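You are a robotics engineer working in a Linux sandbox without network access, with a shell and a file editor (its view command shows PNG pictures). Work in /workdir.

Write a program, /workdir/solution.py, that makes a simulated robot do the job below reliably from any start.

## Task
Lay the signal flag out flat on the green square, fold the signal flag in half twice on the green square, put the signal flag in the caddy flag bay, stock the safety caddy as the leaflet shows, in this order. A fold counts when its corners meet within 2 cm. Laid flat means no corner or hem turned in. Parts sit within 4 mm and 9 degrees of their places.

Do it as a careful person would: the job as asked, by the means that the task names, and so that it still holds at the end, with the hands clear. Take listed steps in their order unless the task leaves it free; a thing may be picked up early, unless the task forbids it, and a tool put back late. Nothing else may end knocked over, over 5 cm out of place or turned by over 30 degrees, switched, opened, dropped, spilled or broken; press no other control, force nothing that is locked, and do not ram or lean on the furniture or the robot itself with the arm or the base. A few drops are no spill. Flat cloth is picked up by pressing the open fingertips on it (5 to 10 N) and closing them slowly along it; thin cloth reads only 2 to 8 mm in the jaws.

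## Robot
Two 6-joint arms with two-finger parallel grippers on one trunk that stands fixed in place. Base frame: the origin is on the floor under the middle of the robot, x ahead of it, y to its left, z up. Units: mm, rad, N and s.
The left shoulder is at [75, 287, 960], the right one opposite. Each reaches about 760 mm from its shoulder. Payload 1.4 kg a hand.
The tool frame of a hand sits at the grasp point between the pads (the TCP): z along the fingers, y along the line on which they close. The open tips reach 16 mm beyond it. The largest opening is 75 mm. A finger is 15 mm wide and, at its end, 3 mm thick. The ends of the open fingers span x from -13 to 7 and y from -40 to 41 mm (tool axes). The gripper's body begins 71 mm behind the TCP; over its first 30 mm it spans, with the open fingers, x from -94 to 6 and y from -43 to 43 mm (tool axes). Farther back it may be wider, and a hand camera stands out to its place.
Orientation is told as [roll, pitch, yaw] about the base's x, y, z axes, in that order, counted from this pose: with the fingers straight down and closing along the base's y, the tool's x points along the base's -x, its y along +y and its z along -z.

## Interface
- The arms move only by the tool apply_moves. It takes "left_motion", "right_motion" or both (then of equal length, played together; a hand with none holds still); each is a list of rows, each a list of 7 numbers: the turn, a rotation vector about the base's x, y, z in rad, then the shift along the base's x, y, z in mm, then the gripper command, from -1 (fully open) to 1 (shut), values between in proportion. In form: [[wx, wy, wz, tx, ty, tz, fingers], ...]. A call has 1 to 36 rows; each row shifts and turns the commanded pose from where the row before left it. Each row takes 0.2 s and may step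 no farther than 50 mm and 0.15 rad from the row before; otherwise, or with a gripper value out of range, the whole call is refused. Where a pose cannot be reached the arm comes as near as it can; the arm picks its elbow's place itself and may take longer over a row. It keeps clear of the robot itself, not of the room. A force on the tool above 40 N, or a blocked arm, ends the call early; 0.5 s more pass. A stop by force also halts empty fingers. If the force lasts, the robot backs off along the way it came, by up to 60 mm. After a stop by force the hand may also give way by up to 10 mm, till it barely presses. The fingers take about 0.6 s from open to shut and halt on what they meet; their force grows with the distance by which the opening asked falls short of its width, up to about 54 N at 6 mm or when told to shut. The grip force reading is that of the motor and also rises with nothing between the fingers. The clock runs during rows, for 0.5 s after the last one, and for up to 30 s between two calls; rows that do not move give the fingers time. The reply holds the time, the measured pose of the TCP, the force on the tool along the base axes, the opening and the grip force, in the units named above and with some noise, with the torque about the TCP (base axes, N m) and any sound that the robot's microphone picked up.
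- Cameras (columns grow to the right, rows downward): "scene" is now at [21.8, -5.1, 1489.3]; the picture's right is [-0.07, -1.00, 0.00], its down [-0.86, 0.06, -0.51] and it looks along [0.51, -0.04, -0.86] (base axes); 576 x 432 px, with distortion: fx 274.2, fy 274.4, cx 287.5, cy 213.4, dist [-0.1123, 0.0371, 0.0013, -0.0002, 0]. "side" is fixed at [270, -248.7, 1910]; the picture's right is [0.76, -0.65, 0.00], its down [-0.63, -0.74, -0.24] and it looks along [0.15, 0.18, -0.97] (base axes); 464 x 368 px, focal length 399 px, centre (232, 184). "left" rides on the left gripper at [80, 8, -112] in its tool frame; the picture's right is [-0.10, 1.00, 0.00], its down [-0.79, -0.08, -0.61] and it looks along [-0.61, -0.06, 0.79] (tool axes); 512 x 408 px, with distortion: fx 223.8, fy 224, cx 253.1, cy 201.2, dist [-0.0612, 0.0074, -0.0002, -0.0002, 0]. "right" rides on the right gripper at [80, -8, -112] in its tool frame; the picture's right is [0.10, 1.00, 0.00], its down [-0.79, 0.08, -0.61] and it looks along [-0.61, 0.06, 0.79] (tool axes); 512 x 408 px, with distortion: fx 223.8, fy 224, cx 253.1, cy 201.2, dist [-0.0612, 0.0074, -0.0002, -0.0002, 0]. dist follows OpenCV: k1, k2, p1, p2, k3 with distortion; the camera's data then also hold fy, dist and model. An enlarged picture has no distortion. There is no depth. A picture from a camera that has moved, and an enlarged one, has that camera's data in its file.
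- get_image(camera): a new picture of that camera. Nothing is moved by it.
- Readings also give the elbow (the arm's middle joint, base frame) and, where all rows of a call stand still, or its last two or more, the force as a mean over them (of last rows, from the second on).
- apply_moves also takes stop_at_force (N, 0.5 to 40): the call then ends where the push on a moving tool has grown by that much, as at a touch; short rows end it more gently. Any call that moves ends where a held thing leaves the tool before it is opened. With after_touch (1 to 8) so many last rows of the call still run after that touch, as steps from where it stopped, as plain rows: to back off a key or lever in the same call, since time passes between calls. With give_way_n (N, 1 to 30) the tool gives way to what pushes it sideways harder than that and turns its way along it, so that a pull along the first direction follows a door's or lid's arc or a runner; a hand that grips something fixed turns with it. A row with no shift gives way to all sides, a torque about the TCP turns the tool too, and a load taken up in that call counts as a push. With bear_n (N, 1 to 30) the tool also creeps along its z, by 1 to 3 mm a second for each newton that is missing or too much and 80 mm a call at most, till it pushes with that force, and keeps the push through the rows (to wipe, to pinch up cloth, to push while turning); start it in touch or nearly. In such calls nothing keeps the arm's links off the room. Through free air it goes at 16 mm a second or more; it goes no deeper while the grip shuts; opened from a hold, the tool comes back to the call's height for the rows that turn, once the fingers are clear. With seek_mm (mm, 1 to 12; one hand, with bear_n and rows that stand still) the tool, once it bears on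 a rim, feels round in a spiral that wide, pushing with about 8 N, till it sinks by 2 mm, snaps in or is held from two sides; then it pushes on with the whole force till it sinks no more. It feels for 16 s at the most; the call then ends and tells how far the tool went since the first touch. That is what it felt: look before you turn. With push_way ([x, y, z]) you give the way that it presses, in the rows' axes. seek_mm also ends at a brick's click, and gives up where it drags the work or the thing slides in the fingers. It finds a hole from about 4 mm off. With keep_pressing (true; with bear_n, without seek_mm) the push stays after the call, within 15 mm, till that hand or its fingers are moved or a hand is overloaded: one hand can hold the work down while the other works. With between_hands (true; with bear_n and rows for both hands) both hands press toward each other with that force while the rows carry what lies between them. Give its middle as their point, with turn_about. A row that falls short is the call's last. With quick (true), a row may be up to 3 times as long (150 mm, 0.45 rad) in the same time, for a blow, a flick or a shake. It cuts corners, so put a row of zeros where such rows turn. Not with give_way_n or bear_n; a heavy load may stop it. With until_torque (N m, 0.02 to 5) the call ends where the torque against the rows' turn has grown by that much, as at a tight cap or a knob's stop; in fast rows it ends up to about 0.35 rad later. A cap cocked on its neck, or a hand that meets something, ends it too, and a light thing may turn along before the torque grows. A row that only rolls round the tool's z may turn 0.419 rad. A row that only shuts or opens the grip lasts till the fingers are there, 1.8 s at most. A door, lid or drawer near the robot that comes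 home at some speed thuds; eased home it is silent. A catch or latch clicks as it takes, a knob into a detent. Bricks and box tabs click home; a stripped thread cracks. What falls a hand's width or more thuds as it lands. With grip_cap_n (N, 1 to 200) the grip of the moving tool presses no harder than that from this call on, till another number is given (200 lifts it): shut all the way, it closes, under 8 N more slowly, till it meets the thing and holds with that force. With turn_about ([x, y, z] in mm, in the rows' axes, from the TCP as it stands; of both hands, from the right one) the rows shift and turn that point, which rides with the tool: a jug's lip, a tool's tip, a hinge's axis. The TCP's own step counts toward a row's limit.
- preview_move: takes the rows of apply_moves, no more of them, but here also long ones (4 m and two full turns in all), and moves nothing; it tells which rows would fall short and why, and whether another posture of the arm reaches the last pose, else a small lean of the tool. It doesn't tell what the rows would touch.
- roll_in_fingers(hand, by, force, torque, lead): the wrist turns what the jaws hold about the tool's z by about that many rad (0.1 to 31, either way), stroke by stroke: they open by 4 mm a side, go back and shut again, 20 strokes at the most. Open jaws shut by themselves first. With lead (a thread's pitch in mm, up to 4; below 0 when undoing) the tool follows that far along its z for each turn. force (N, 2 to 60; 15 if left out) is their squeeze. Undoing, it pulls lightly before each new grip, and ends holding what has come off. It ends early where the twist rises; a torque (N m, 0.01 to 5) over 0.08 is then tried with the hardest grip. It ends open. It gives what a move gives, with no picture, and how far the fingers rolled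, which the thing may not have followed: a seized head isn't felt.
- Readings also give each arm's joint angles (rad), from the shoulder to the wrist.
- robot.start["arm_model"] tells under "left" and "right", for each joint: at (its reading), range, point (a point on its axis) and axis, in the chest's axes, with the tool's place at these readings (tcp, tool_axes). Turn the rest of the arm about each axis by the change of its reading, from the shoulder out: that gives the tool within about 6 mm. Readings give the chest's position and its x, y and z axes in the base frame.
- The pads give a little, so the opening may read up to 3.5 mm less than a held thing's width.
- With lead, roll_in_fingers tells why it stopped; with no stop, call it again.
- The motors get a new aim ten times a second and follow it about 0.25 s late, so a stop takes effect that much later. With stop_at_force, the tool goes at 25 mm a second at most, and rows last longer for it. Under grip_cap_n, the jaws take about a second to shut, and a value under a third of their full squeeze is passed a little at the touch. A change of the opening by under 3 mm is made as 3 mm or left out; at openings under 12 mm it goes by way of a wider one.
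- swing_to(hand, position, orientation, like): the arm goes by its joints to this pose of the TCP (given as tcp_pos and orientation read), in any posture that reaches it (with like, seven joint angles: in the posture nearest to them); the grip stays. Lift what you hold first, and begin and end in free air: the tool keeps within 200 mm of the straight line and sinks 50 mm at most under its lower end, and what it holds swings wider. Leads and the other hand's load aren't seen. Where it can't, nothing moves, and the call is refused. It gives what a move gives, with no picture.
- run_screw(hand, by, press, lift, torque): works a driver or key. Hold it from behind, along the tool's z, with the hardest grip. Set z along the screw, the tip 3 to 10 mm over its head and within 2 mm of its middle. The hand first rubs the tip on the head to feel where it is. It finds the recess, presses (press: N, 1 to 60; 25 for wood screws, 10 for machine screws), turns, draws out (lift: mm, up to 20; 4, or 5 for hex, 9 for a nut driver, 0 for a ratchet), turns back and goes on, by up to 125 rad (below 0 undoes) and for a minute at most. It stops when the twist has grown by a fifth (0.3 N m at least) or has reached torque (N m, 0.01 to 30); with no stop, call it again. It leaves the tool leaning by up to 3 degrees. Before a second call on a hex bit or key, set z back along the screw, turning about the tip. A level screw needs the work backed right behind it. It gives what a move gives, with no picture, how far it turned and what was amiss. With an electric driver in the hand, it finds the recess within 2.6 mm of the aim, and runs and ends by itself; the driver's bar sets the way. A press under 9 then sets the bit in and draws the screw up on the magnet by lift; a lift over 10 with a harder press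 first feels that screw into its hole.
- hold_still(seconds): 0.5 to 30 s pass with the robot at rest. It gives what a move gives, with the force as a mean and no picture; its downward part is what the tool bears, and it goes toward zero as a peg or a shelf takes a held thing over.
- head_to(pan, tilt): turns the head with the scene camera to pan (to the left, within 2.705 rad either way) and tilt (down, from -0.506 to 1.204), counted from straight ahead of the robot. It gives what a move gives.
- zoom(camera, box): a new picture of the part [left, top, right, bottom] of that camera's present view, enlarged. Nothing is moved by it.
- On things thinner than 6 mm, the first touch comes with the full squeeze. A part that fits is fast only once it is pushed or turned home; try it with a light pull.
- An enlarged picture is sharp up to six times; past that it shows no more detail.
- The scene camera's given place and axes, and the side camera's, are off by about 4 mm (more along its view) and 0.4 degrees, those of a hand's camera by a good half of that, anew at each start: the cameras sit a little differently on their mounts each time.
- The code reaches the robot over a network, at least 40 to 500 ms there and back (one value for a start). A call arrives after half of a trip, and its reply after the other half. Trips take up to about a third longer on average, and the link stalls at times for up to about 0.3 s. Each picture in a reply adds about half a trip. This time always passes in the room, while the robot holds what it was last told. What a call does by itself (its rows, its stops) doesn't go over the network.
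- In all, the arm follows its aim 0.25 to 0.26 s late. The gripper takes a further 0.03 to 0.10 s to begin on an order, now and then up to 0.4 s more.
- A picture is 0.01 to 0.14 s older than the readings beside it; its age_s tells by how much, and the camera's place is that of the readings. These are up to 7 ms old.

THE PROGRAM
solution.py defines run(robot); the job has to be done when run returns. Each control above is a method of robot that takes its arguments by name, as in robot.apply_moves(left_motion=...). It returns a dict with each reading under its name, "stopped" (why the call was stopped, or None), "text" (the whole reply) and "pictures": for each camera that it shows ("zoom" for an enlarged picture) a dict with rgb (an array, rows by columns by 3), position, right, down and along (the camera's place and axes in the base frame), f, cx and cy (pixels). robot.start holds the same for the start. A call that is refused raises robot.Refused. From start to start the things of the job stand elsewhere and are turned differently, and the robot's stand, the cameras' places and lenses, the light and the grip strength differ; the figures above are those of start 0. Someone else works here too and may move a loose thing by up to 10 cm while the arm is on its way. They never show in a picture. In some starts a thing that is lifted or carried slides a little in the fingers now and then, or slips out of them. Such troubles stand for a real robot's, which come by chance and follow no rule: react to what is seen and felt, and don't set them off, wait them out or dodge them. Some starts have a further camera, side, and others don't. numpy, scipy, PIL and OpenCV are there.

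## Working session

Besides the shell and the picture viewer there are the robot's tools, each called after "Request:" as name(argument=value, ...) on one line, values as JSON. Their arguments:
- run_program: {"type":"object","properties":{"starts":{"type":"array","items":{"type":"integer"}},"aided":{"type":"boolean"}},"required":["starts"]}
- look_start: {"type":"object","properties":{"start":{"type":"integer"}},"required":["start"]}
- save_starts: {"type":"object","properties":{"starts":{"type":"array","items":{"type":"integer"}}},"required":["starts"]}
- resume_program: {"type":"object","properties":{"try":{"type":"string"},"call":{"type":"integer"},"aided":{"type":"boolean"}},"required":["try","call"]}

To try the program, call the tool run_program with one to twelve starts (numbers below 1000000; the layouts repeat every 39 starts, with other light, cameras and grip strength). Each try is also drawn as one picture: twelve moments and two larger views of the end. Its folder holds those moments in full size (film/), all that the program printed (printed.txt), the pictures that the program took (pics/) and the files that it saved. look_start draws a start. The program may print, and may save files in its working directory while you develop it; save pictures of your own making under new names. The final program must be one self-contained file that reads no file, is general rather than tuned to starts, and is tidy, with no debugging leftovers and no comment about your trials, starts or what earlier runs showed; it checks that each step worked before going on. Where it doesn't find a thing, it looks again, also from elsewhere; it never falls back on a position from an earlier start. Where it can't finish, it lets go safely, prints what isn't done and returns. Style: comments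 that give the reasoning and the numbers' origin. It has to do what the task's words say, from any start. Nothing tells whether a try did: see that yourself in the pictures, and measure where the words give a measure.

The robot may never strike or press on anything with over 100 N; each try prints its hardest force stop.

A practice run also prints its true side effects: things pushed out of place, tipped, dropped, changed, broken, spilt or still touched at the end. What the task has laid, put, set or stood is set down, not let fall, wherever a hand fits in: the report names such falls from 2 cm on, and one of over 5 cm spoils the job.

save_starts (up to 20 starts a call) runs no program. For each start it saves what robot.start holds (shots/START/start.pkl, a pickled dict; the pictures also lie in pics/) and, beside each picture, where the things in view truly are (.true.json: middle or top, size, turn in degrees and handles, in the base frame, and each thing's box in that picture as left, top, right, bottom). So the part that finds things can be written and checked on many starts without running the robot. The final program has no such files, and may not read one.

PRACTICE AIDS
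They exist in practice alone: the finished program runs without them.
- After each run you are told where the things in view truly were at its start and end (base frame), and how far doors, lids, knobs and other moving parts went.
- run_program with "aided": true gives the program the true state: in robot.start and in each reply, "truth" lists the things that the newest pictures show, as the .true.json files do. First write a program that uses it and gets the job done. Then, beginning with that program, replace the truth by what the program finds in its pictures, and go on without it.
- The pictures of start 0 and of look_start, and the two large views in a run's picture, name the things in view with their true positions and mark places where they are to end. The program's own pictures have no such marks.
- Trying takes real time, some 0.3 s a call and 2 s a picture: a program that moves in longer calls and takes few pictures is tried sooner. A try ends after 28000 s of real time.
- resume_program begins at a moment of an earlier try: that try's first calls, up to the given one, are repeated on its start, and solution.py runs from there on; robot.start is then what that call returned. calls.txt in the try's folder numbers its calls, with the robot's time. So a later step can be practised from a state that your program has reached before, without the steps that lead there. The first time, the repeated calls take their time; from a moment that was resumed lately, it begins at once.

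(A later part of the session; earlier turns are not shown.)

```bash
cd /workdir && cat src/60_parts.py && sed -n 1,300p src/70_stock.py
```

```text
# ---------------------------------------------------------------------------
# Seeing the parts
# ---------------------------------------------------------------------------
def frame_of(axis):
    """Axes whose z is the given direction."""
    pivot = np.cross(UP, axis)
    return turn(unit(pivot + (1e-9, 0, 0)) * math.atan2(length(pivot), axis[2]))


class Shape:
    """A round part. Its profile is a list of (height, radius) from the foot up; colours
    tells which classes its side shows up to which height; grips between which heights it is
    held; cap how far under the top the groove of a cap runs. A part's pose is (foot, axis)."""

    def __init__(self, profile, colours, grips, cap=None):
        self.heights, self.radii = np.array(profile, float).T
        self.height, self.width = self.heights[-1], 2 * self.radii.max()
        self.colours, self.grips, self.cap = colours, grips, cap

    def radius(self, height):
        return np.interp(height, self.heights, self.radii)

    def middle(self, foot, axis):
        return foot + axis * self.height / 2

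    def lying(self, spot, yaw):
        """The pose in which it lies over a spot of something level, its top toward a heading.
        It rests on the two rims that stand out most on either side of its weight."""
        weight = 0.4 * self.height
        pairs = [[i, j] for i in np.flatnonzero(self.heights <= weight) for j in np.flatnonzero(self.heights > weight)]
        pair = max(pairs, key=lambda pair: np.interp(weight, self.heights[pair], self.radii[pair]))
        slope, base = np.polyfit(self.heights[pair], self.radii[pair], 1)
        axis = unit([*toward(yaw), slope])
        return spot + UP * (base + slope * self.height / 2) - axis * self.height / 2, axis

    def leaning(self, floor, room, yaw):
        """The pose in which it leans toward a heading in a hole that is too wide for it:
        its foot touches floor and wall, its side the rim across."""
        tilts, radius = np.linspace(0, 1.0, 60), self.radii[1]
        spans = 2 * radius / np.cos(tilts) + (FOAM - FLOOR - 2 * radius * np.sin(tilts)) * np.tan(tilts)
        tilt = np.interp(2 * room, spans, tilts)
        foot = floor + np.r_[toward(yaw) * (radius * math.cos(tilt) - room), radius * math.sin(tilt)]
        return foot, np.r_[toward(yaw) * math.sin(tilt), math.cos(tilt)]

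    def outline(self, foot, axis, eye, spacing=4.0):
        """The edges that show from the eye: the two flanks and the rims."""
        axes = frame_of(axis)
        eye = (eye - foot) @ axes
        out, bearing = length(eye[:2]), heading(eye)
        slopes = np.diff(self.radii) / np.diff(self.heights)
        # A side with the slope s faces the eye where cos(angle from the eye) exceeds this.
        limits = (self.radii[:-1] + slopes * (eye[2] - self.heights[:-1])) / max(out, 1e-6)
        points, along = [], []
        for low, high, slope, limit in zip(self.heights, self.heights[1:], slopes, limits):
            for sign in (-1, 1) if abs(limit) < 1 else ():
                radial = toward(bearing + sign * math.acos(limit))
                for height in np.arange(low + 2, high - 1, spacing):
                    points.append([*(radial * self.radius(height)), height])
                    along.append([*(radial * slope), 1.0])
        faces = np.r_[-2 if eye[2] < 0 else 2, limits, -2 if eye[2] > self.height else 2]
        for k, (height, radius) in enumerate(zip(self.heights, self.radii)):
            for angle in np.arange(-math.pi, math.pi, spacing / radius):
                if math.cos(angle) > min(faces[k:k + 2]):
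                    points.append([*(toward(bearing + angle) * radius), height])
                    along.append([*toward(bearing + angle + math.pi / 2), 0.0])
        points, along = np.array(points), unit(along)
        rays = points[:, None] + unit(eye - points)[:, None] * np.arange(2.0, 130, 2)[:, None]
        hidden = ((np.hypot(rays[..., 0], rays[..., 1]) < self.radius(rays[..., 2]) - 0.5)
                  & (rays[..., 2] > 0.5) & (rays[..., 2] < self.height - 0.5)).any(1)
        points, along = points[~hidden], along[~hidden]
        return Outline(foot + points @ axes.T, along @ axes.T, np.cross(along, eye - points) @ axes.T, ANY, ANY)

    def patches(self, foot, axis, eye):
        """Points on the side that faces the eye, and the colours they have (bit sets)."""
        facing = unit(np.cross(np.cross(axis, eye - foot), axis))
        points, bits, low = [], [], 0
        for high, classes in self.colours:
            for height in np.arange(low + 4, high - 3, 7.0):
                for angle in (-0.7, 0, 0.7):
                    points.append(foot + axis * height + turn(axis * angle) @ facing * self.radius(height))
                    bits.append(sum(1 << c for c in classes))
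            low = high
        return np.array(points), np.array(bits)


SILVER = [PALE, DARK, WOOD, OTHER]
SHAPES = {      # in the order of the leaflet's steps
    "flashlight": Shape([(0, 16.2), (1, 17.2), (85, 17.2), (93, 21), (112, 21), (114, 19)],
                        [(82, [YELLOW]), (114, [DARK])], (78, 96)),
    "signal horn": Shape([(0, 22.2), (1, 23.2), (74, 23.2), (85, 11.5), (95, 11.5), (99, 6.5), (112, 8.5), (128, 19.5)],
                         [(74, SILVER), (128, [RED, ORANGE])], (60, 68)),
    "shear pin tube": Shape([(0, 10.2), (1, 11.2), (70, 11.2)], [(70, [GREEN])], (42, 58), cap=15),
    "spare plug tube": Shape([(0, 12.2), (1, 13.2), (100, 13.2)], [(100, [BLUE, DARK, OTHER])], (50, 88), cap=15),
    "large bung": Shape([(0, 19.3), (1, 20.3), (14, 20.3), (85, 12.3)], [(85, [WOOD])], (48, 72)),
    "medium bung": Shape([(0, 14.3), (1, 15.3), (14, 15.3), (72, 9.3)], [(72, [WOOD])], (44, 62)),
    "small bung": Shape([(0, 9.3), (1, 10.3), (14, 10.3), (60, 6.3)], [(60, [WOOD])], (42, 52)),
    "patch tub": Shape([(0, 17.7), (1, 18.7), (76, 18.7)], [(76, [RED, ORANGE])], (44, 64), cap=15),
}


class Search:
    """Rates how well a picture bears out a part at many places at once."""

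    def __init__(self, view, caddy, near, step):
        """Places are tried so many mm apart, round about a point."""
        self.view, self.caddy, self.step = view, caddy, step
        # The bench's grain is soft, so its slope is alike at both scales and cancels.
        image = view.rgb.astype(np.float32)
        slopes = [[ndimage.gaussian_filter(image, (scale, scale, 0), order=order) for order in ((0, 1, 0), (1, 0, 0))]
                  for scale in (1.0, 3.0)]
        width = 1 + 2 * round(0.5 * step * view.f[0] / length(near - view.p))
        layers = []
        for x, y in map(toward, np.arange(12) * math.pi / 12):
            across, along, soft = (np.linalg.norm(a * dx + b * dy, axis=2) for (dx, dy), a, b in
                                   ((slopes[0], x, y), (slopes[0], -y, x), (slopes[1], x, y)))
            sharp = np.maximum(across - np.maximum(along, 0.8 * soft) - 0.4, 0)
            layers.append(cv2.GaussianBlur(cv2.dilate(sharp / (sharp + 1.5), np.ones((width, width))), (0, 0), 0.7))
        self.edges = np.array(layers)

    def edge_score(self, points, along, shifts):
        """How strong an edge runs along those of these points that are in view, for each shift."""
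        view = self.view
        run = view.project(points + along) - view.project(points)
        layer = np.round(np.arctan2(run[:, 0], -run[:, 1]) * 12 / math.pi).astype(int) % 12
        uv = view.project(points + shifts[:, None])
        u, v = np.moveaxis(np.clip(np.round(uv), 0, view.size - 1).astype(int), -1, 0)
        seen = view.inside(uv, 1) & (view.classes[v, u] > 0)
        return (self.edges[layer, v, u] * seen).sum(1) / np.maximum(seen.sum(1), 0.6 * len(points) + 1e-6)

    def rate(self, shape, foot, axis, shifts):
        """Scores from 0 to 1 for the part at a pose shifted by each of these (30 mm at most)."""
        view, outline = self.view, shape.outline(foot, axis, self.view.p, spacing=5.0)
        points, bits = shape.patches(foot, axis, view.p)
        shown, painted = self.in_sight(outline.points), self.in_sight(points)
        seen = sample(view.classes, view.project(points[painted] + shifts[:, None]), smooth=False).astype(int)
        colours = ((1 << seen) & bits[painted] > 0).sum(1) / np.maximum((seen > 0).sum(1), 0.4 * painted.sum() + 1e-6)
        return self.edge_score(outline.points[shown], outline.along[shown], shifts) * (0.2 + 0.8 * colours)

    def in_sight(self, points):
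        """Which points are not down in the foam."""
        return (points[:, 2] > TABLE + FOAM) | ~within(local(self.caddy, points), FOAM_SIZE, 0, FOAM_MIDDLE)

    def best(self, shape, poses, reach=30):
        """For each pose the best score within reach of it, and where; the best first."""
        ticks = self.step * np.arange(-(reach // self.step), reach // self.step + 1)
        shifts, found = np.array([(x, y, 0) for x in ticks for y in ticks]), []
        for foot, axis in poses:
            scores = self.rate(shape, foot, axis, shifts)
            found.append((scores.max(), foot + shifts[scores.argmax()], axis))
        return sorted(found, key=lambda entry: -entry[0])

    def groove(self, shape, foot, axis):
        """How plainly the groove of a cap shows where this pose has it."""
        facing = unit(np.cross(np.cross(axis, self.view.p - foot), axis))
        radial = np.array([turn(axis * angle) @ facing for angle in np.linspace(-1, 1, 21)])
        ring = foot + axis * (shape.height - shape.cap) + radial * shape.width / 2
        return self.edge_score(ring, np.cross(axis, radial), np.outer(np.arange(-4, 4.1, 0.5), axis)).max()


def swivelled(shape, pose, angles):
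    """A pose turned about the upright through the part's middle by each of these angles."""
    middle = shape.middle(*pose)
    return [(middle + turn(UP * angle) @ (pose[0] - middle), turn(UP * angle) @ pose[1]) for angle in angles]


# ---------------------------------------------------------------------------
# Stocking the caddy
# ---------------------------------------------------------------------------
GRIP_IN_TOOL = np.array([-3.0, 0.0, 6.0])     # a held part's axis passes here, 10 mm inside the tips
LEAN = 0.12              # lets the far edge of a foot dip 2 to 5 mm into its hole
FOUND = 0.66             # a part in full view scores 0.74 to 0.93, a bung of another size under 0.65


def finger_points(opening, side):
    """Points on a finger (tool axes): a three-cornered plate that thickens toward its root."""
    points = []
    for z in np.arange(17, -70, -7):
        front = np.interp(-z, [-17, 3, 23, 43, 54, 57], [-9, -21, -39, -56, -75, -94])
        thick = np.interp(-z, [-17, 3, 23, 43, 58], [3, 6, 11, 17, 25])
        points += [(x, side * (opening / 2 + y), z) for y in (0, thick)
                   for x in np.linspace(front, 6, math.ceil((6 - front) / 9) + 1)]
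    return np.array(points)


def hand_points(opening):
    """Points on the right hand: fingers, the underside of its body, wrist and camera."""
    def block(xs, ys, zs):
        return np.stack(np.meshgrid(xs, ys, zs), -1).reshape(-1, 3)

    return np.vstack([finger_points(opening, -1), finger_points(opening, 1),
                      block(np.linspace(-94, 6, 11), np.linspace(-45, 45, 9), [-62]),
                      block([-94, -44, 6], [-45, 0, 45], [-95, -140]),
                      block([64, 80, 96], [-22, -8, 6], [-128, -112, -96]),
                      block([20, 35, 50], [-8], [-107])])


class Grasp:
    """How a part is moved: the hand's axes as it takes and as it puts, the grip's height over
    the foot, the openings for taking and letting go, and the poses it goes from and to."""

    def __init__(self, merit, taking, putting, height, opening, release, source, goal):
        self.merit, self.taking, self.putting, self.height = merit, taking, putting, height
        self.opening, self.release, self.source, self.goal = opening, release, source, goal
        self.held = None         # once it is taken: the part's pose in the tool's axes


class PartFinder:
    """Knows where the parts are."""

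    def __init__(self, bench):
        self.bench, self.arm = bench, bench.right
        self.loose = {}          # where each loose part was last seen
        self.seated, self.refuted = [], []

    def hole(self, name, height):
        return at_height(placed(self.bench.caddy, HOLES[name][:2]), height)

    @property
    def poses(self):
        return {**self.loose, **{name: (self.hole(name, FLOOR), UP) for name in self.seated}}

    def views(self):
        """Pictures of the bench: first of where the parts are laid out, then of where one may
        have fallen or rolled, then from the hand, which sees behind the tall parts."""
        bench, arm = self.bench, self.arm
        bench.park(arm)
        bench.find_caddy()
        for pan, tiles in ((-0.7, ((-95, -295), (185, -295))), (-0.7, ((-70, 0), (170, 0), (-95, -590), (185, -590))),
                           (0.1, ((-70, 290), (190, 290)))):
            bench.face(pan, 0.95)
            bench.overview()
            corners = (placed(bench.caddy, box_corners((310, 340)) + tile) for tile in tiles)
            yield [bench.close_up([at_height(xy, 0), at_height(xy, 70)]) for xy in corners]
        for xy in ((60, -300), (-60, -420), (150, -220), (130, 0)):
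            p = at_height(placed(bench.caddy, xy), 290)
            arm.travel(p, bench.least_tilt(arm, p), opening=FULL_GAP, clear=170)
            arm.rest()
            yield [self.picture()]

    def picture(self, points=None):
        """A picture from the hand, with the fingers and the gripper's body masked."""
        view = self.bench.hand_view(self.arm, points)[0]
        p, R = self.arm.hand_pose(view)
        body = np.array([(x, y, -62) for x in (-94, 6) for y in (-70, 70)])
        for part in (finger_points(self.arm.gap, -1), finger_points(self.arm.gap, 1), body):
            view.hide_hull(p + part @ R.T, 2.5)
        return view

    def ground(self, xy):
        """Height of what is at a place: the foam, the folded flag in its bay, or the bench."""
        own = local(self.bench.caddy, xy)
        return FOAM if within(own, FOAM_SIZE, 5, FOAM_MIDDLE) else FLOOR + 10 if within(own, CADDY) else 0

    def cells(self, view):
        """Spots 60 mm apart that a picture shows; those across the caddy's walls at both levels.
        The leaflet behind the caddy is left out: it has drawings of the parts."""
        spots = [(x, y, 0) for x in range(-270, 400, 60) for y in range(-750, 460, 60)
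                 if x < -130 or abs(y) > (190 if x > 200 else 100) or 130 < x < 200]
        spots += [(x, y, FOAM if x > 30 else FLOOR + 10) for x in range(-120, 121, 60) for y in range(-90, 91, 60)]
        spots = [at_height(placed(self.bench.caddy, (x, y)), level) for x, y, level in spots]
        return [spot for spot in spots if view.inside(view.project(spot), -10)]

    def resting(self, shape, found):
        """Of some scored poses, those that neither float nor sink into the ground."""
        return [(score, foot, axis) for score, foot, axis in found if abs(
            (foot[2] + axis[2] * shape.heights - length(axis[:2]) * shape.radii).min()
            - TABLE - self.ground(shape.middle(foot, axis))) < 3]

    def standing(self, view, names):
        """Sightings (score, name, foot, axis) of these parts upright."""
        cells = self.cells(view)
        search = Search(view, self.bench.caddy, np.mean(cells, 0), 2.0)
        return [(score, name, foot, axis) for name in names for score, foot, axis
                in self.resting(SHAPES[name], search.best(SHAPES[name], [(cell, UP) for cell in cells]))]

    def fallen(self, view, names):
        """Sightings of these parts lying (coarse first, then fine), or fallen into a hole."""
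        for name, pose in self.poses.items():
            if name not in names:
                self.hide(view, name, pose, 1.0)
        cells, yaws, sightings = self.cells(view), np.radians(np.arange(0, 360, 10)), []
        coarse, fine = (Search(view, self.bench.caddy, np.mean(cells, 0), step) for step in (5.0, 1.5))
        for name in names:
            shape = SHAPES[name]
            likely = self.resting(shape, coarse.best(shape, [shape.lying(cell, yaw) for cell in cells for yaw in yaws]))
            lying = [near for _, *pose in likely[:16] for near in swivelled(shape, pose, np.radians([-5, -2.5, 0, 2.5, 5]))]
            leaning = [shape.leaning(self.hole(other, FLOOR), HOLES[other][2], yaw) for other in HOLES for yaw in yaws
                       if other not in self.seated and HOLES[other][2] >= HOLES[name][2]]
            sightings += [(score, name, foot, axis) for score, foot, axis in fine.best(shape, lying, 6) + fine.best(shape, leaning, 3)]
        return sightings

    def assign(self, sightings):
        """Give each loose part its best sighting that no better one of another part contests.
        One that a look from the hand did not bear out ranks lower."""
        def rank(sighting):
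            score, name, foot, axis = sighting
            return 0.15 * sum(other == name and length(foot - there) < 12 for other, there in self.refuted) - score

        self.loose = {}
        for score, name, *pose in sorted((sighting for sighting in sightings if sighting[0] > FOUND), key=rank):
            if name not in self.loose and all(length(SHAPES[name].middle(*pose) - SHAPES[other].middle(*there)) > 22
                                              for other, there in self.poses.items()):
                self.loose[name] = tuple(pose)

    def survey(self, needed, dropped):
        """Find the parts that are not yet seated. The needed one must be among them. If it may
        have been dropped, it is not taken to stand just because it looks so."""
        sightings, self.loose = [], {}
        for views in self.views():
            for view in views: DEV_keep(view, "parts")
            for look, doubted in ((self.standing, None), (self.fallen, dropped and needed)):
                names = [name for name in SHAPES if name not in self.poses or name == doubted]
                sightings += [sighting for view in views if names for sighting in look(view, names)]
                self.assign(sightings)
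                for name in names: LOG("survey", name, max([0] + [s[0] for s in sightings if s[1] == name]), *((self.loose[name][0], DEV_error(self.bench, name, *self.loose[name])) if name in self.loose else ()))
            if len(self.poses) == len(SHAPES):
                return
        if needed not in self.loose:
            raise Failed(f"the {needed} was not found")

    @staticmethod
    def refine(view, shape, pose, spread, axes=np.eye(3)):
        """Fit a part's pose to a picture. spread bounds its turn and shift along some axes."""
        foot, axis = pose
        outline = shape.outline(foot, axis, view.p, spacing=2.0)
        middle = shape.middle(foot, axis)

        def moved(x, points):
            return middle + (points - middle) @ turn(axes @ x[:3]).T + axes @ x[3:]

        def scene(x):
            shifted = copy.copy(outline)
            shifted.points = moved(x, outline.points)
            return [(view, shifted)]

        fit = Fit(scene, np.zeros(6), spread, reaches=(9, 6, 4, 3, 2))
        LOG("refine", fit.agreeing, len(fit.found), np.degrees(fit.x[:3]), fit.x[3:], fit.doubt[3:])
        return moved(fit.x, foot), turn(axes @ fit.x[:3]) @ axis

    @staticmethod
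    def hide(view, name, pose, margin):
        view.hide_hull(SHAPES[name].outline(*pose, view.p).points, margin)

    def picture_of(self, name, pose, margin, also=()):
        """An enlarged picture from the hand round a part, with the nearer parts masked."""
        (foot, axis), shape = pose, SHAPES[name]
        view = self.picture([end + (x, y, 0) for end in (foot, foot + axis * shape.height, *also)
                             for x, y in box_corners((0, 0), shape.width / 2 + margin)])
        DEV_keep(view, "p_" + name, pose)
        for other, there in self.poses.items():
            if other != name and length((there[0] - view.p)[:2]) < length((foot - view.p)[:2]):
                self.hide(view, other, there, 2.0)
        return view

    def confirm(self, name):
        """Look from the hand for a part near where it should be, and note just where it is."""
        shape, pose = SHAPES[name], self.loose[name]
        view, lies = self.picture_of(name, pose, 22), pose[1][2] < 0.5
        search = Search(view, self.bench.caddy, pose[0], 1.5)
        score, *near = search.best(shape, swivelled(shape, pose, np.arange(-3, 4) * 0.05) if lies else [pose], 21)[0]
        LOG("confirm", name, score)
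        if score < 0.45:
            self.refuted.append((name, pose[0]))
            return False
        foot, axis = self.refine(view, shape, near, [0.002, 0.002, 0.04 if lies else 0.002, 3, 3, 1.5])
        ends = [(view.slid_to(foot, pose[0][2]), axis)]
        if lies and shape.cap:      # only the groove tells a tube's top from its foot
            ends.append((ends[0][0] + axis * shape.height, -axis))
            LOG("grooves", [search.groove(shape, *end) for end in ends])
            ends.sort(key=lambda end: -search.groove(shape, *end))
        self.loose[name] = ends[0]
        LOG("confirmed", self.loose[name][0] - pose[0], DEV_error(self.bench, name, *self.loose[name]))
        return True

    def sits(self, name):
        """Look from the hand whether a part sits in its hole, and not on the foam."""
        seat = self.hole(name, FLOOR), UP
        search = Search(self.picture_of(name, seat, 25), self.bench.caddy, seat[0], 1.0)
        inside, on_top = (search.best(SHAPES[name], [(self.hole(name, level), UP)], 6)[0][0] for level in (FLOOR, FOAM))
        LOG("sits", name, inside, on_top, DEV_over(self.bench, name))
        return inside > max(0.5, on_top)


class Stock(PartFinder):
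    """Puts the parts into their holes with the right hand."""

    # ----- planning ---------------------------------------------------------
    @staticmethod
    def posts(poses):
        """Parts as upright posts (x, y, radius, height) that contain them."""
        posts = []
        for name, (foot, axis) in poses.items():
            shape = SHAPES[name]
            heights = np.unique(np.r_[shape.heights, np.linspace(0, shape.height, 8)])
            if axis[2] > 0.95:      # what stands below something wider needs no post of its own
                radii = shape.radius(heights)
                heights = heights[radii > np.r_[np.maximum.accumulate(radii[::-1])[-2::-1], 0]]
            for height, radius in zip(heights, shape.radius(heights)):
                x, y, z = foot + axis * height
                posts.append((x, y, radius, z - TABLE + radius * length(axis[:2])))
        return posts

    def clearance(self, points, poses):
        """How far each set of points stays from bench, caddy, robot and these parts; below 0
        inside one. All are taken to reach down to the bench, so the way straight up is free too."""
        xy, height = points[..., :2], points[..., 2] - TABLE

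        def distance(beside, top):
            above = height - top
            return (np.hypot(np.maximum(beside, 0), np.maximum(above, 0)) + np.minimum(np.maximum(beside, above), 0)).min(-1)

        def beside_box(own, size, middle=(0, 0)):
            return (np.abs(own - middle) - np.array(size) / 2).max(-1)

        own = local(self.bench.caddy, xy)
        gaps = [height.min(-1), distance(beside_box(own, CADDY), FLOOR + 8), distance(beside_box(own, FOAM_SIZE, FOAM_MIDDLE), FOAM - 2),
                *(distance(np.abs(beside) - 2.5, RIM) for beside in (beside_box(own, CADDY) + 2.5, beside_box(own, BAY, BAY_MIDDLE) - 2.5)),
                # The arm stops about 10 mm short of the robot's deck and of its own base.
                distance(beside_box(xy, (312, 900)), 110) - 9,
                distance(np.linalg.norm(xy - ARM_BASE["right"][:2], axis=-1) - 70, 320) - 9]
        return np.min(gaps + [distance(np.hypot(xy[..., 0] - x, xy[..., 1] - y) - radius, top)
                              for x, y, radius, top in self.posts(poses)], axis=0)

    @staticmethod
    def grip_point(shape, pose, height):
        """Where a part is gripped. The fingertips reach 14 mm under that point, so on a thin
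        part that lies it is raised."""
        foot, axis = pose
        return foot + axis * height + UP * max(0, 15 - shape.radius(height)) * (axis[2] < 0.5)

    def ways(self, shape, pose, tilt, stations):
        """The tool axes all round a part at a tilt to its axis that the arm reaches at some
        stations (grip height, rise, lean), and a rating for each: joints well off their limits."""
        choices, ratings = [], []
        for yaw in np.radians(np.arange(0, 360, 10)):
            R, slack = frame_of(pose[1]) @ tool_axes(heading(pose[1]) + yaw, tilt), 1.0
            for height, rise, lean in stations:
                if slack > 0.06 and R[2, 2] < -0.3:
                    leaned = turn(R[:, 1] * lean)
                    p = pose[0] + leaned @ (self.grip_point(shape, pose, height) - pose[0] - R @ GRIP_IN_TOOL) + rise * UP
                    slack = min(slack, self.arm.slack(p, leaned @ R))
            if 0.06 < slack < 1:
                choices.append(R)
                spun = abs(wrap(heading(np.cross(R[:, 1], UP)) - self.arm.azimuth(pose[0])))
                ratings.append(25 * min(slack - 0.17, 0) - 8 * (slack < 0.09) - 0.5 * spun)
        return np.array(choices), np.array(ratings)

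    def best_way(self, ways, grip, opening, poses):
        """The best of some ways, with its rating; room counts up to 7 mm, under 3 mm threefold."""
        choices, ratings = ways
        room = self.clearance(grip + (hand_points(opening) - GRIP_IN_TOOL) @ choices.transpose(0, 2, 1), poses)
        ratings = ratings + np.minimum(room, 7) + 2 * np.minimum(room - 3, 0)
        return ratings.max(), choices[ratings.argmax()]

    def plan_move(self, name, source, goals):
        """The best grasp that takes a part from a pose to one of some others, or to its hole
        (goal None). The hand keeps its tilt to the part's axis; round that axis it is free."""
        shape, others = SHAPES[name], {other: pose for other, pose in self.poses.items() if other != name}
        (low, high), seat = shape.grips, (self.hole(name, FLOOR + 2), UP)
        upright = source[1][2] > 0.97
        best = Grasp(-np.inf, *[None] * 7)
        for tilt in np.radians([-10, 0, 10, 20, 27, 34, 41, 48, 54, 60, 66] if upright else np.arange(-138, 139, 6)):
            takings = self.ways(shape, source, tilt, [(low, 0, 0), (high, 10, 0)])
            for goal in goals if len(takings[0]) else ():
                puttings = self.ways(shape, goal or seat, tilt, [(low, 0, 0), (high, 30, 0)] if goal else
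```

```bash
cd /workdir && sed -n 300,600p src/70_stock.py; cat src/40_flag.py
```

```text
                puttings = self.ways(shape, goal or seat, tilt, [(low, 0, 0), (high, 30, 0)] if goal else
                                     [(low, 0, 0), (high, 55, 0), (high, 35, LEAN)])
                # An upright hand is stiffest and sees the hole best; past 45 degrees it creeps as it presses.
                cost = 0 if goal else 2 * abs(tilt - 0.15) + 25 * max(0, tilt - 0.8, -0.2 - tilt)
                for height in np.linspace(low, high, 4) if len(puttings[0]) else ():
                    width = 2 * shape.radius(np.arange(height - 12 - 20 * (not upright), shape.height)).max()
                    put, putting = self.best_way(puttings, self.grip_point(shape, goal or seat, height), width + 7, others)
                    for opening in (width + 18, width + 11):
                        take, taking = self.best_way(takings, self.grip_point(shape, source, height), opening, {**others, name: source})
                        merit = take + put - cost - 0.05 * (height - low)       # a deep grip holds best
                        if merit > best.merit:
                            best = Grasp(merit, taking, putting, height, opening, width + 7, source, goal)
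                            DEV_note(best, round(math.degrees(tilt)), round(height), round(opening - width), round(take, 1), round(put, 1), goal)
        return best

    def free_spots(self, name):
        """Three spots beside the caddy, far from the other things and within easy reach."""
        others = [SHAPES[other].middle(*pose) for other, pose in self.poses.items() if other != name]
        grid = [placed(self.bench.caddy, (x, y)) for x in range(-140, 201, 20) for y in range(-440, -199, 20)]
        spots = []
        for _ in range(3):
            spots.append(at_height(max(grid, key=lambda xy: min([130] + [length(xy - other[:2]) for other in others])
                                       - 0.3 * abs(length(xy - ARM_BASE["right"][:2]) - 360)), 0))
            grid = [xy for xy in grid if length(xy - spots[-1][:2]) > 70]
        return spots

    def plan(self, name):
        """Straight into the hole if that goes well. Else the part is first stood on a free spot,
        or laid there, turned so that it can be stood up."""
        source = self.loose[name]
        grasp = self.plan_move(name, source, [None])
        if grasp.merit < 6:
            spots = self.free_spots(name)
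            moved = self.plan_move(name, source, [(spot, UP) for spot in spots])
            if moved.merit < -4 and source[1][2] < 0.5:
                laid = self.plan_move(name, source, [SHAPES[name].lying(spots[0], self.arm.azimuth(spots[0]) + yaw)
                                                     for yaw in (-1.57, 1.57, -2.1, 2.1, -1.0, 1.0)])
                moved = max(moved, laid, key=lambda grasp: grasp.merit)
            if moved.merit > grasp.merit and (grasp.merit < -20 or self.plan_move(name, (spots[0], UP), [None]).merit > grasp.merit + 5):
                grasp = moved
        if grasp.merit < -20:
            raise Failed(f"the hand finds no room to take the {name}")
        LOG("plan", name, grasp.merit, *grasp.note)
        return grasp

    # ----- handling ---------------------------------------------------------
    @property
    def skyline(self):
        return max([RIM + 10] + [top for *_, top in self.posts(self.poses)])

    def hover(self, xy, R, opening):
        """Go over all parts to where the hand's camera sees a spot on the bench. The nearer the
        axes are to those of the grasp, the more of the arm's errors fall out."""
        arm, clear = self.arm, self.skyline + 18
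        yaw = heading(np.cross(R[:, 1], UP))
        tilt = np.clip(math.atan2(R[:2, 2] @ toward(yaw), -R[2, 2]), -0.2, 0.95)
        poses = []
        for yaw, tilt in [(yaw, tilt * share) for share in (1, 0.6, 0.2)] + [(arm.azimuth(xy), t) for t in (0, 0.4, 0.8)]:
            R = tool_axes(yaw, tilt)
            p = tcp_for(at_height(xy, clear), R)
            p[2] += max(0, TABLE + clear - (p + hand_points(FULL_GAP) @ R.T)[:, 2].min())
            # The view begins 5 degrees behind the fingers' direction, so a tilted hand stands back.
            eye = arm.camera_pose(p, R)[0]
            p[:2] -= toward(yaw) * max(0, math.tan(tilt + 0.1) * (eye[2] - TABLE) - (xy[:2] - eye[:2]) @ toward(yaw))
            poses.append((p, R))
        arm.travel(*max(poses, key=lambda pose: min(0.08, arm.slack(*pose))), opening, clear=clear + 12)
        arm.rest()

    def take(self, name):
        """Pick a part up. Gives its grasp, or None if the part was not where it was last seen."""
        arm, shape = self.arm, SHAPES[name]
        grasp = self.plan(name)
        self.hover(shape.middle(*grasp.source), grasp.taking, grasp.opening)
        if not self.confirm(name):
            return None
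        grasp = self.plan(name)
        (foot, axis), R = grasp.source, grasp.taking
        grip = self.grip_point(shape, grasp.source, grasp.height)
        over = at_height(grip, max(top for *_, top in self.posts({name: grasp.source})) + 22)
        arm.travel(at_height(grip, self.skyline + 30) - R @ GRIP_IN_TOOL, R, grasp.opening, clear=self.skyline + 18)
        arm.go(over - R @ GRIP_IN_TOOL, R, step=14)
        # Each stage steers out what friction left of the one before.
        for goal in (over - 5 * UP, over - 10 * UP, grip + 5 * UP, grip):
            p, axes = arm.pose
            stopped = arm.shift(goal - p - axes @ GRIP_IN_TOOL, step=5, rest=1, stop_at_force=9)
            p, axes = arm.pose
            if stopped and length(p + axes @ GRIP_IN_TOOL - grip) > 7:
                self.withdraw()
                return None
        LOG("at grip", p + axes @ GRIP_IN_TOOL - grip, np.degrees(turn_of(axes @ R.T)))
        arm.fingers(0, rows=5, rest=1)
        p, axes = arm.pose
        LOG("gripped", arm.gap, arm.force, p + axes @ GRIP_IN_TOOL - grip)
        if arm.gap < 2 * shape.radius(grasp.height) - 5:
            arm.fingers(grasp.opening)
            self.withdraw()
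            return None
        # The fingers have centred the part between them.
        grasp.held = axes.T @ (foot - p) * (1, 0, 1), unit(axes.T @ axis * (1, 0, 1))
        del self.loose[name]
        return grasp

    @property
    def holds(self):
        return self.arm.opening == 0 and self.arm.gap > 5

    def withdraw(self):
        p, R = self.arm.aimed
        self.arm.go(np.r_[p[:2], max(p[2], TABLE + self.skyline + 35)], R, step=18)

    def held_pose(self, grasp):
        p, R = self.arm.pose
        return p + R @ grasp.held[0], R @ grasp.held[1]

    def carry(self, name, grasp, goal, R):
        """Take the held part's foot to a point, no higher than the way asks for, so that a
        fall would be short. Gives whether it got there."""
        arm, shape = self.arm, SHAPES[name]
        foot, axis = grasp.held
        across = np.array([frame_of(axis) @ (*toward(angle), 0) for angle in np.arange(8) * math.pi / 4])
        # The part is taken to hang 12 mm lower, as it may slide in the fingers.
        body = np.vstack([hand_points(arm.gap)] + [foot + height * axis + across * shape.width / 2
                                                   for height in np.linspace(-12, shape.height, 5)])
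        start, end = arm.aimed, (goal - R @ foot, R)
        for rise in np.arange(45, 220, 10):
            a, b = ((np.r_[p[:2], max(p[2], TABLE + rise - (R @ foot)[2])], R) for p, R in (start, end))
            way = [a, *arm.sweep(a, b, 16)]
            if self.clearance(np.array([p + body @ R.T for p, R in way[1:-1]]), self.poses).min() > 10:
                break
        LOG("carry at", rise)
        if DEV_drop(self, name, a, way): return False
        return not (arm.go(*a, step=15) or arm.follow(way[2::2], step=22) or arm.go(*end, step=14, rest=2)) and self.holds

    def steer(self, grasp, spot, axis, step=3.0, **options):
        """Move the command by what the held part lacks to have its foot at a spot, along an axis."""
        arm, (foot, now) = self.arm, self.held_pose(grasp)
        lean = turn(np.cross(now, axis))
        goal = arm.aim[0] + spot - foot + (lean - np.eye(3)) @ (arm.pose[0] - foot), lean @ arm.aim[1]
        return arm.play([row[arm] for row in divide({arm: arm.aim}, {arm: goal}, step)] + [goal], **options)

    def sink(self, grasp, level):
        """Lower the held part's foot to a level, and give how much of the way is left. Friction
        in the joints can feel like a touch, so only one that comes twice at a place counts."""
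        left = self.held_pose(grasp)[0][2] - level
        for _ in range(4):
            before = left
            self.arm.shift(-left * UP, step=2.5, rest=1, stop_at_force=6)
            left = self.held_pose(grasp)[0][2] - level
            LOG("sink", left, self.arm.force)
            if left < 3.5 or left > before - 1.5:
                break
        return left

    def let_go(self, grasp):
        self.arm.fingers(grasp.release, rows=3, rest=1)
        self.withdraw()

    def set_down(self, name, grasp, pose, R):
        """Set the held part down in a pose."""
        if self.carry(name, grasp, pose[0] + 30 * UP, R):
            self.steer(grasp, pose[0] + 22 * UP, pose[1], step=5, stop_at_force=8)
            self.sink(grasp, pose[0][2] - 3)
            self.loose[name] = np.r_[self.held_pose(grasp)[0][:2], pose[0][2]], pose[1]
            self.let_go(grasp)

    def find_held(self, view, shape, foot, axis, side):
        """The held part's pose in a picture from the hand, given where it was gripped."""
        search = Search(view, self.bench.caddy, foot, 1.0)
        # It may have slid down between the pads: its foot is the first full arc below the grip.
        outline, slides = shape.outline(foot, axis, view.p, spacing=1.0), np.arange(-18, 36.0)
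        arc = ((outline.points - foot) @ axis < 3) & (np.abs(outline.along @ axis) < 0.1)
        scores = np.max([search.edge_score(outline.points[arc], outline.along[arc], aside * side - np.outer(slides, axis))
                         for aside in range(-3, 4)], axis=0)
        LOG("held", "".join(str(min(9, int(10 * x))) for x in scores))
        if scores.max() < 0.35:
            return foot, axis
        slide = slides[np.argmax((scores > 0.7 * scores.max()) & (scores >= np.r_[scores[1:], 0]))]
        # Under 6 mm across the view, it is rather standing off to the front or back, which looks alike.
        level = foot[2] - slide * (slide * length(unit(foot - view.p)[:2]) > 6)
        foot = view.slid_to(foot - slide * axis, level)
        # Its size in the picture tells how far along the line of sight it is.
        ray, outline = unit(foot - view.p), shape.outline(foot, axis, view.p, spacing=2.0)
        grid = np.stack(np.meshgrid(np.arange(-24, 7.0), np.arange(-3, 3.1, 0.5), [-1.5, 0, 1.5]), -1).reshape(-1, 3)
        shifts = grid @ np.array([ray, side, np.cross(side, ray)])
        scores = search.edge_score(outline.points, outline.along, shifts) - 3e-4 * grid[:, 0] ** 2
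        foot, axis = self.refine(view, shape, (foot + shifts[scores.argmax()], axis),
                                 [0.015, 0.02, 0.001, 2, 6, 6], np.c_[np.cross(side, axis), side, axis])
        # Size and level err alike, by about 2 mm; when far apart, it is the level that is wrong.
        by_level = view.slid_to(foot, level)
        farther = np.interp((foot - by_level) @ ray, [-40, -8, 6], [-40, -6, 4])
        LOG("slide", slide, farther)
        return by_level + farther * unit(foot - view.p), axis

    def measure(self, name, grasp):
        """Find hole and held part in one picture, so that errors of the arm and of the camera's
        mount fall out. Gives whether the hole was made out."""
        bench, hole = self.bench, self.hole(name, FOAM)
        view = self.picture_of(name, self.held_pose(grasp), 14, also=[hole])
        p, R = self.arm.hand_pose(view)
        foot, axis = self.find_held(view, SHAPES[name], *self.held_pose(grasp), R[:, 1])
        for other, pose in {**self.poses, name: (foot, axis)}.items():
            self.hide(view, other, pose, 1.0)

        def scene(x):
            """The caddy shifted by x[:2] and turned about the hole; the hand lower by x[3]."""
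            yaw = bench.caddy[2] + x[2]
            caddy = np.r_[hole[:2] + x[:2] - placed(np.array([0, 0, yaw]), HOLES[name][:2]), yaw]
            return [(view.nudged([0, 0, 0, 0, 0, -x[3]]), caddy_outline(caddy, view.p))]

        fit = Fit(scene, np.zeros(4), [4, 4, 0.015, 2.5], reaches=(18, 12, 8, 5, 3, 2))
        LOG("hole", fit.agreeing, fit.found.sum(), fit.x, "foot", foot - hole - fit.x[[0, 1, 3]], np.degrees(axis[:2]), DEV_over(self.bench, name))
        if fit.agreeing <= max(8, 0.5 * fit.found.sum()):
            return False
        bench.caddy = bench.caddy + np.r_[fit.x[:2], 0]
        grasp.held = R.T @ (foot - fit.x[3] * UP - p), R.T @ axis
        return True

    def feed(self, grasp, hole, aside):
        """A hole has 1.3 mm of play, less than the arm's friction leaves. So the part comes down
        3 mm short of it, leaning: its far edge dips in, and the rim leads it to the middle as
        it slides ahead. Gives how deep it got."""
        arm, forces = self.arm, []
        side = unit(arm.pose[1][:, 1] * (1, 1, 0))
        ahead = np.cross(side, UP)
        aim, axis = hole - 3 * ahead + aside * side, unit(UP + LEAN * ahead)
        for height in (24, 15, 8):
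            self.steer(grasp, aim + height * UP, axis, step=5 if height > 20 else 3)
            forces.append(arm.force[2])
        self.steer(grasp, aim - 8 * UP, axis, step=2, stop_at_force=4)
        for _ in range(14):
            off, push = self.held_pose(grasp)[0] - aim, arm.force[2] - np.median(forces)
            LOG("feed", np.round([off @ ahead - 3, off @ side, off[2], push], 1))
            if off[2] < -5.5 or off @ ahead > 7 or not self.holds:
                break
            # The soft wrist pushes ahead with 0.35 N a mm, so the foot slides only under a light push.
            down = np.interp(push, [2, 4, 7], [2, 0, -1]) * UP
            if off[2] < 2 or push > 3:
                arm.shift(2 * ahead - down, step=1.6)
            else:
                arm.shift(-np.clip(off, -1, 1) * (1, 1, 0) - down, step=1.6)
        arm.play([arm.read])        # a push against the hole's wall would bind it
        self.steer(grasp, self.held_pose(grasp)[0] - 6 * UP, UP, step=4)
        return FOAM - FLOOR - self.sink(grasp, TABLE + FLOOR)

    def insert(self, name, grasp):
        """Put the held part into its hole. Gives whether it went in."""
        arm = self.arm
        for attempt, aside in enumerate((0, 0, 2, -2, 0, 3.5, -3.5)):
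            if not self.measure(name, grasp) and self.holds:
                self.bench.find_caddy()
                if not self.carry(name, grasp, self.hole(name, FOAM + 32), grasp.putting):
                    return False
                self.measure(name, grasp)
            if not self.holds:
                return False
            depth = self.feed(grasp, self.hole(name, FOAM), aside)
            LOG("depth", depth, "attempt", attempt)
            # From 20 mm on the hole guides it, and it has less than 10 mm to sink.
            if depth > 20 or not self.holds:
                return self.holds
            if depth < 4:
                # It stands on the foam, which tells how far along the camera's line of sight it is.
                (p, R), foot = arm.pose, self.held_pose(grasp)[0]
                foot = arm.lens.at(*arm.camera_pose(p, R)).slid_to(foot, TABLE + FOAM - 1)
                grasp.held = R.T @ (foot - p), grasp.held[1]
            arm.shift((max(depth, 0) + 12) * UP, step=4)
            self.steer(grasp, self.hole(name, FOAM + 32), UP, step=6)
            arm.rest()
        return False

    def stock(self, name):
        """Get a part into its hole, wherever it is or gets to on the way."""
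        for attempt in range(8):
            if name not in self.loose:
                self.survey(name, dropped=attempt > 0)
            grasp = self.take(name)
            if grasp is None:
                del self.loose[name]
            elif grasp.goal:
                self.set_down(name, grasp, grasp.goal, grasp.putting)
            elif self.carry(name, grasp, self.hole(name, FOAM + 32), grasp.putting) and self.insert(name, grasp):
                self.seated.append(name)
                self.let_go(grasp)
                if self.sits(name):
                    LOG("SEATED", name)
                    return
                self.seated.remove(name)
            if self.holds:
                self.set_down(name, grasp, grasp.source, grasp.taking)
            if self.holds:
                break
            LOG("AGAIN", name)
        raise Failed(f"the {name} could not be put in")
# ---------------------------------------------------------------------------
# Seeing the flag
# ---------------------------------------------------------------------------
# The flag's own x runs along the hoist, from its yellow to its red end; its y points to the
# hoist. Its origin is where its middle would be if it lay flat.
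HOIST = FLAG[1] / 2
BACKGROUND = [WOOD, GREEN]


def hoist_outline(pose):
    """The edges of the flag's hoist end, which lies flat whatever the fly does."""
    def edge(a, b, inner, outer):
        return straight_edge(*at_height(placed(pose, [a, b]), 0), inner, outer, count=40)

    x, inner, end = FLAG[0] / 2, HOIST - BAND, HOIST - 200
    return (edge((x, HOIST), (-x, HOIST), [PALE], BACKGROUND)
            + edge((-x, inner), (x - 30, inner), [PALE], [YELLOW])
            + edge((-x, inner), (-x, end), [YELLOW], BACKGROUND)
            + edge((x, end), (x, inner - 20), [RED], BACKGROUND))


def spot_flag(view, low, high):
    """The flag's rough pose, from its white band with the yellow beside it; None if not there."""
    plan = Plan(view, low, high, 0, 5.0)

    def box(size, y):
        return lambda own: 1.0 * within(own + (0, HOIST - 60), size, 0, (0, y))

    def side(own, margin):
        own = own + (0, HOIST - 60)
        return 1.0 * within(own, (FLAG[0] + 2 * margin, 140), 0, (0, HOIST - 70 + margin))

    def yellow(own):
        x, y = np.moveaxis(own + (0, HOIST - 60), -1, 0)
        return side(own, 0) * (y < HOIST - BAND) * np.sign(y / FLAG[1] - x / FLAG[0])

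    # The pattern is centred 60 mm inside the hoist, which keeps it small.
    pose, score = plan.best_match(
        [(plan.mask(PALE), lambda own: 2 * box((FLAG[0], BAND), HOIST - BAND / 2)(own)),
         (plan.mask(YELLOW), yellow),
         (plan.mask(*BACKGROUND), lambda own: 0.5 * side(own, 15) - 1.5 * side(own, 0))],
        np.radians(np.arange(-180, 180, 4)), 185)
    return np.r_[placed(pose, (0, 60 - HOIST)), pose[2]] if score > 22000 else None


def cloth_mask(classes, *more):
    """The largest patch of flag colours. Red and yellow blur to orange where they meet."""
    mask = ndimage.binary_closing(np.isin(classes, (RED, YELLOW, *more)), iterations=3)
    labels, count = ndimage.label(ndimage.binary_opening(ndimage.binary_fill_holes(mask), iterations=2))
    return (labels == 1 + np.bincount(labels.ravel(), minlength=2)[1:].argmax()) & (count > 0)


class Spread:
    """The unfolded flag in a picture: its pose, and how far the cloth reaches from the hoist.
    Where that is less than the flag's length, the rest lies turned over on it as a flap."""

    def __init__(self, view, rough):
        fit = Fit(lambda pose: [(view, hoist_outline(pose))], rough, [15, 15, 0.07], reaches=(20, 12, 7))
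        self.pose, self.seen = fit.x, (np.abs(fit.miss) < 4).sum() > 70
        self.xs, self.ys = np.arange(-190.0, 191, 2), np.arange(HOIST - BAND - 5, -HOIST - 45, -2)
        own = np.stack(np.meshgrid(self.xs, self.ys, indexing="ij"), -1)
        classes = sample(view.classes, view.project(at_height(placed(self.pose, own), 0)), smooth=False)
        self.mask = cloth_mask(np.pad(classes, ((0, 0), (6, 0)), mode="edge"))[:, 6:]
        self.reaches = BAND + 4 + 2.0 * self.mask.sum(1)

        self.shortfall = FLAG[1] - min(self.reach(x) for x in range(-130, 131, 20))   # depth of the flap
        inside = np.abs(self.xs) < 125
        slope, middle = np.polyfit(self.xs[inside], HOIST - self.reaches[inside], 1)
        out = unit([slope, -1.0])

        def laid_back(points):
            return points - 2 * np.maximum((points - (0, middle)) @ out, 0)[:, None] * out

        self.flap_corner = max(laid_back(box_corners(FLAG)[2:]), key=lambda corner: corner[1])
        # The middle of the cloth's weight, and its mean distance from there.
        grid = laid_back(np.stack(np.meshgrid(*[np.linspace(-0.49, 0.49, 50)] * 2), -1).reshape(-1, 2) * FLAG)
        self.middle = grid.mean(0)
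        self.radius = np.linalg.norm(grid - self.middle, axis=1).mean()

    def reach(self, x):
        return float(np.median(self.reaches[np.abs(self.xs - x) < 9]))

    def sides(self, y):
        """Own x of the two long edges at own y."""
        rows = self.mask[:, np.abs(self.ys - y) < 9].mean(1) > 0.5
        return (self.xs[rows][0] - 1, self.xs[rows][-1] + 1) if rows.any() else (0.0, 0.0)

    @property
    def flat(self):
        # A hem that turns in takes 40 mm or more; a slight wave takes up to about 15.
        widths = [np.ptp(self.sides(y)) for y in range(-160, 151, 20)]
        return self.shortfall < 22 and min(widths) > FLAG[0] - 24


class Folded:
    """The folded flag on the square: a rectangle that lies roughly square to the bench.
    Its pose has x pointing away from the robot; size is its depth and width."""

    def __init__(self, view, low, high, height=3.0):
        plan = Plan(view, low, high, height, 1.5)
        self.classes, self.xy = plan.classes, plan.xy
        self.mask = cloth_mask(plan.classes, PALE)
        self.seen = self.mask.sum() * 1.5 ** 2 > 0.15 * np.prod(FLAG)
        if not self.seen:
            return
        points = plan.xy[self.mask]
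        # Taken four times, the directions of a rectangle's sides all agree.
        slope = [ndimage.gaussian_filter(1.0 * self.mask, 4, order=order) for order in ((1, 0), (0, 1))]
        yaw = np.angle(((slope[0] + 1j * slope[1]) ** 4).sum()) / 4
        self.pose = np.r_[points.mean(0), yaw]
        self.points = local(self.pose, points)
        self.size = np.array([np.ptp(self.span(0, 0)), np.ptp(self.span(1, 0))])

    def span(self, axis, at, width=24):
        """From where to where the cloth runs along one of its own axes, at a place on the other."""
        near = self.points[np.abs(self.points[:, 1 - axis] - at) < width / 2, axis]
        return np.percentile(near, [1, 99]) + np.array([-1, 1]) * 0.01 * np.ptp(near)

    def corners(self):
        """Its two far corners, the left one first."""
        found = []
        for side, pick in ((1, 1), (-1, 0)):
            y = self.span(1, 0, width=100)[pick]
            x = self.span(0, y - side * 28, width=36)[1]
            found.append(placed(self.pose, (x, self.span(1, x - 30, width=36)[pick])))
        return found
```

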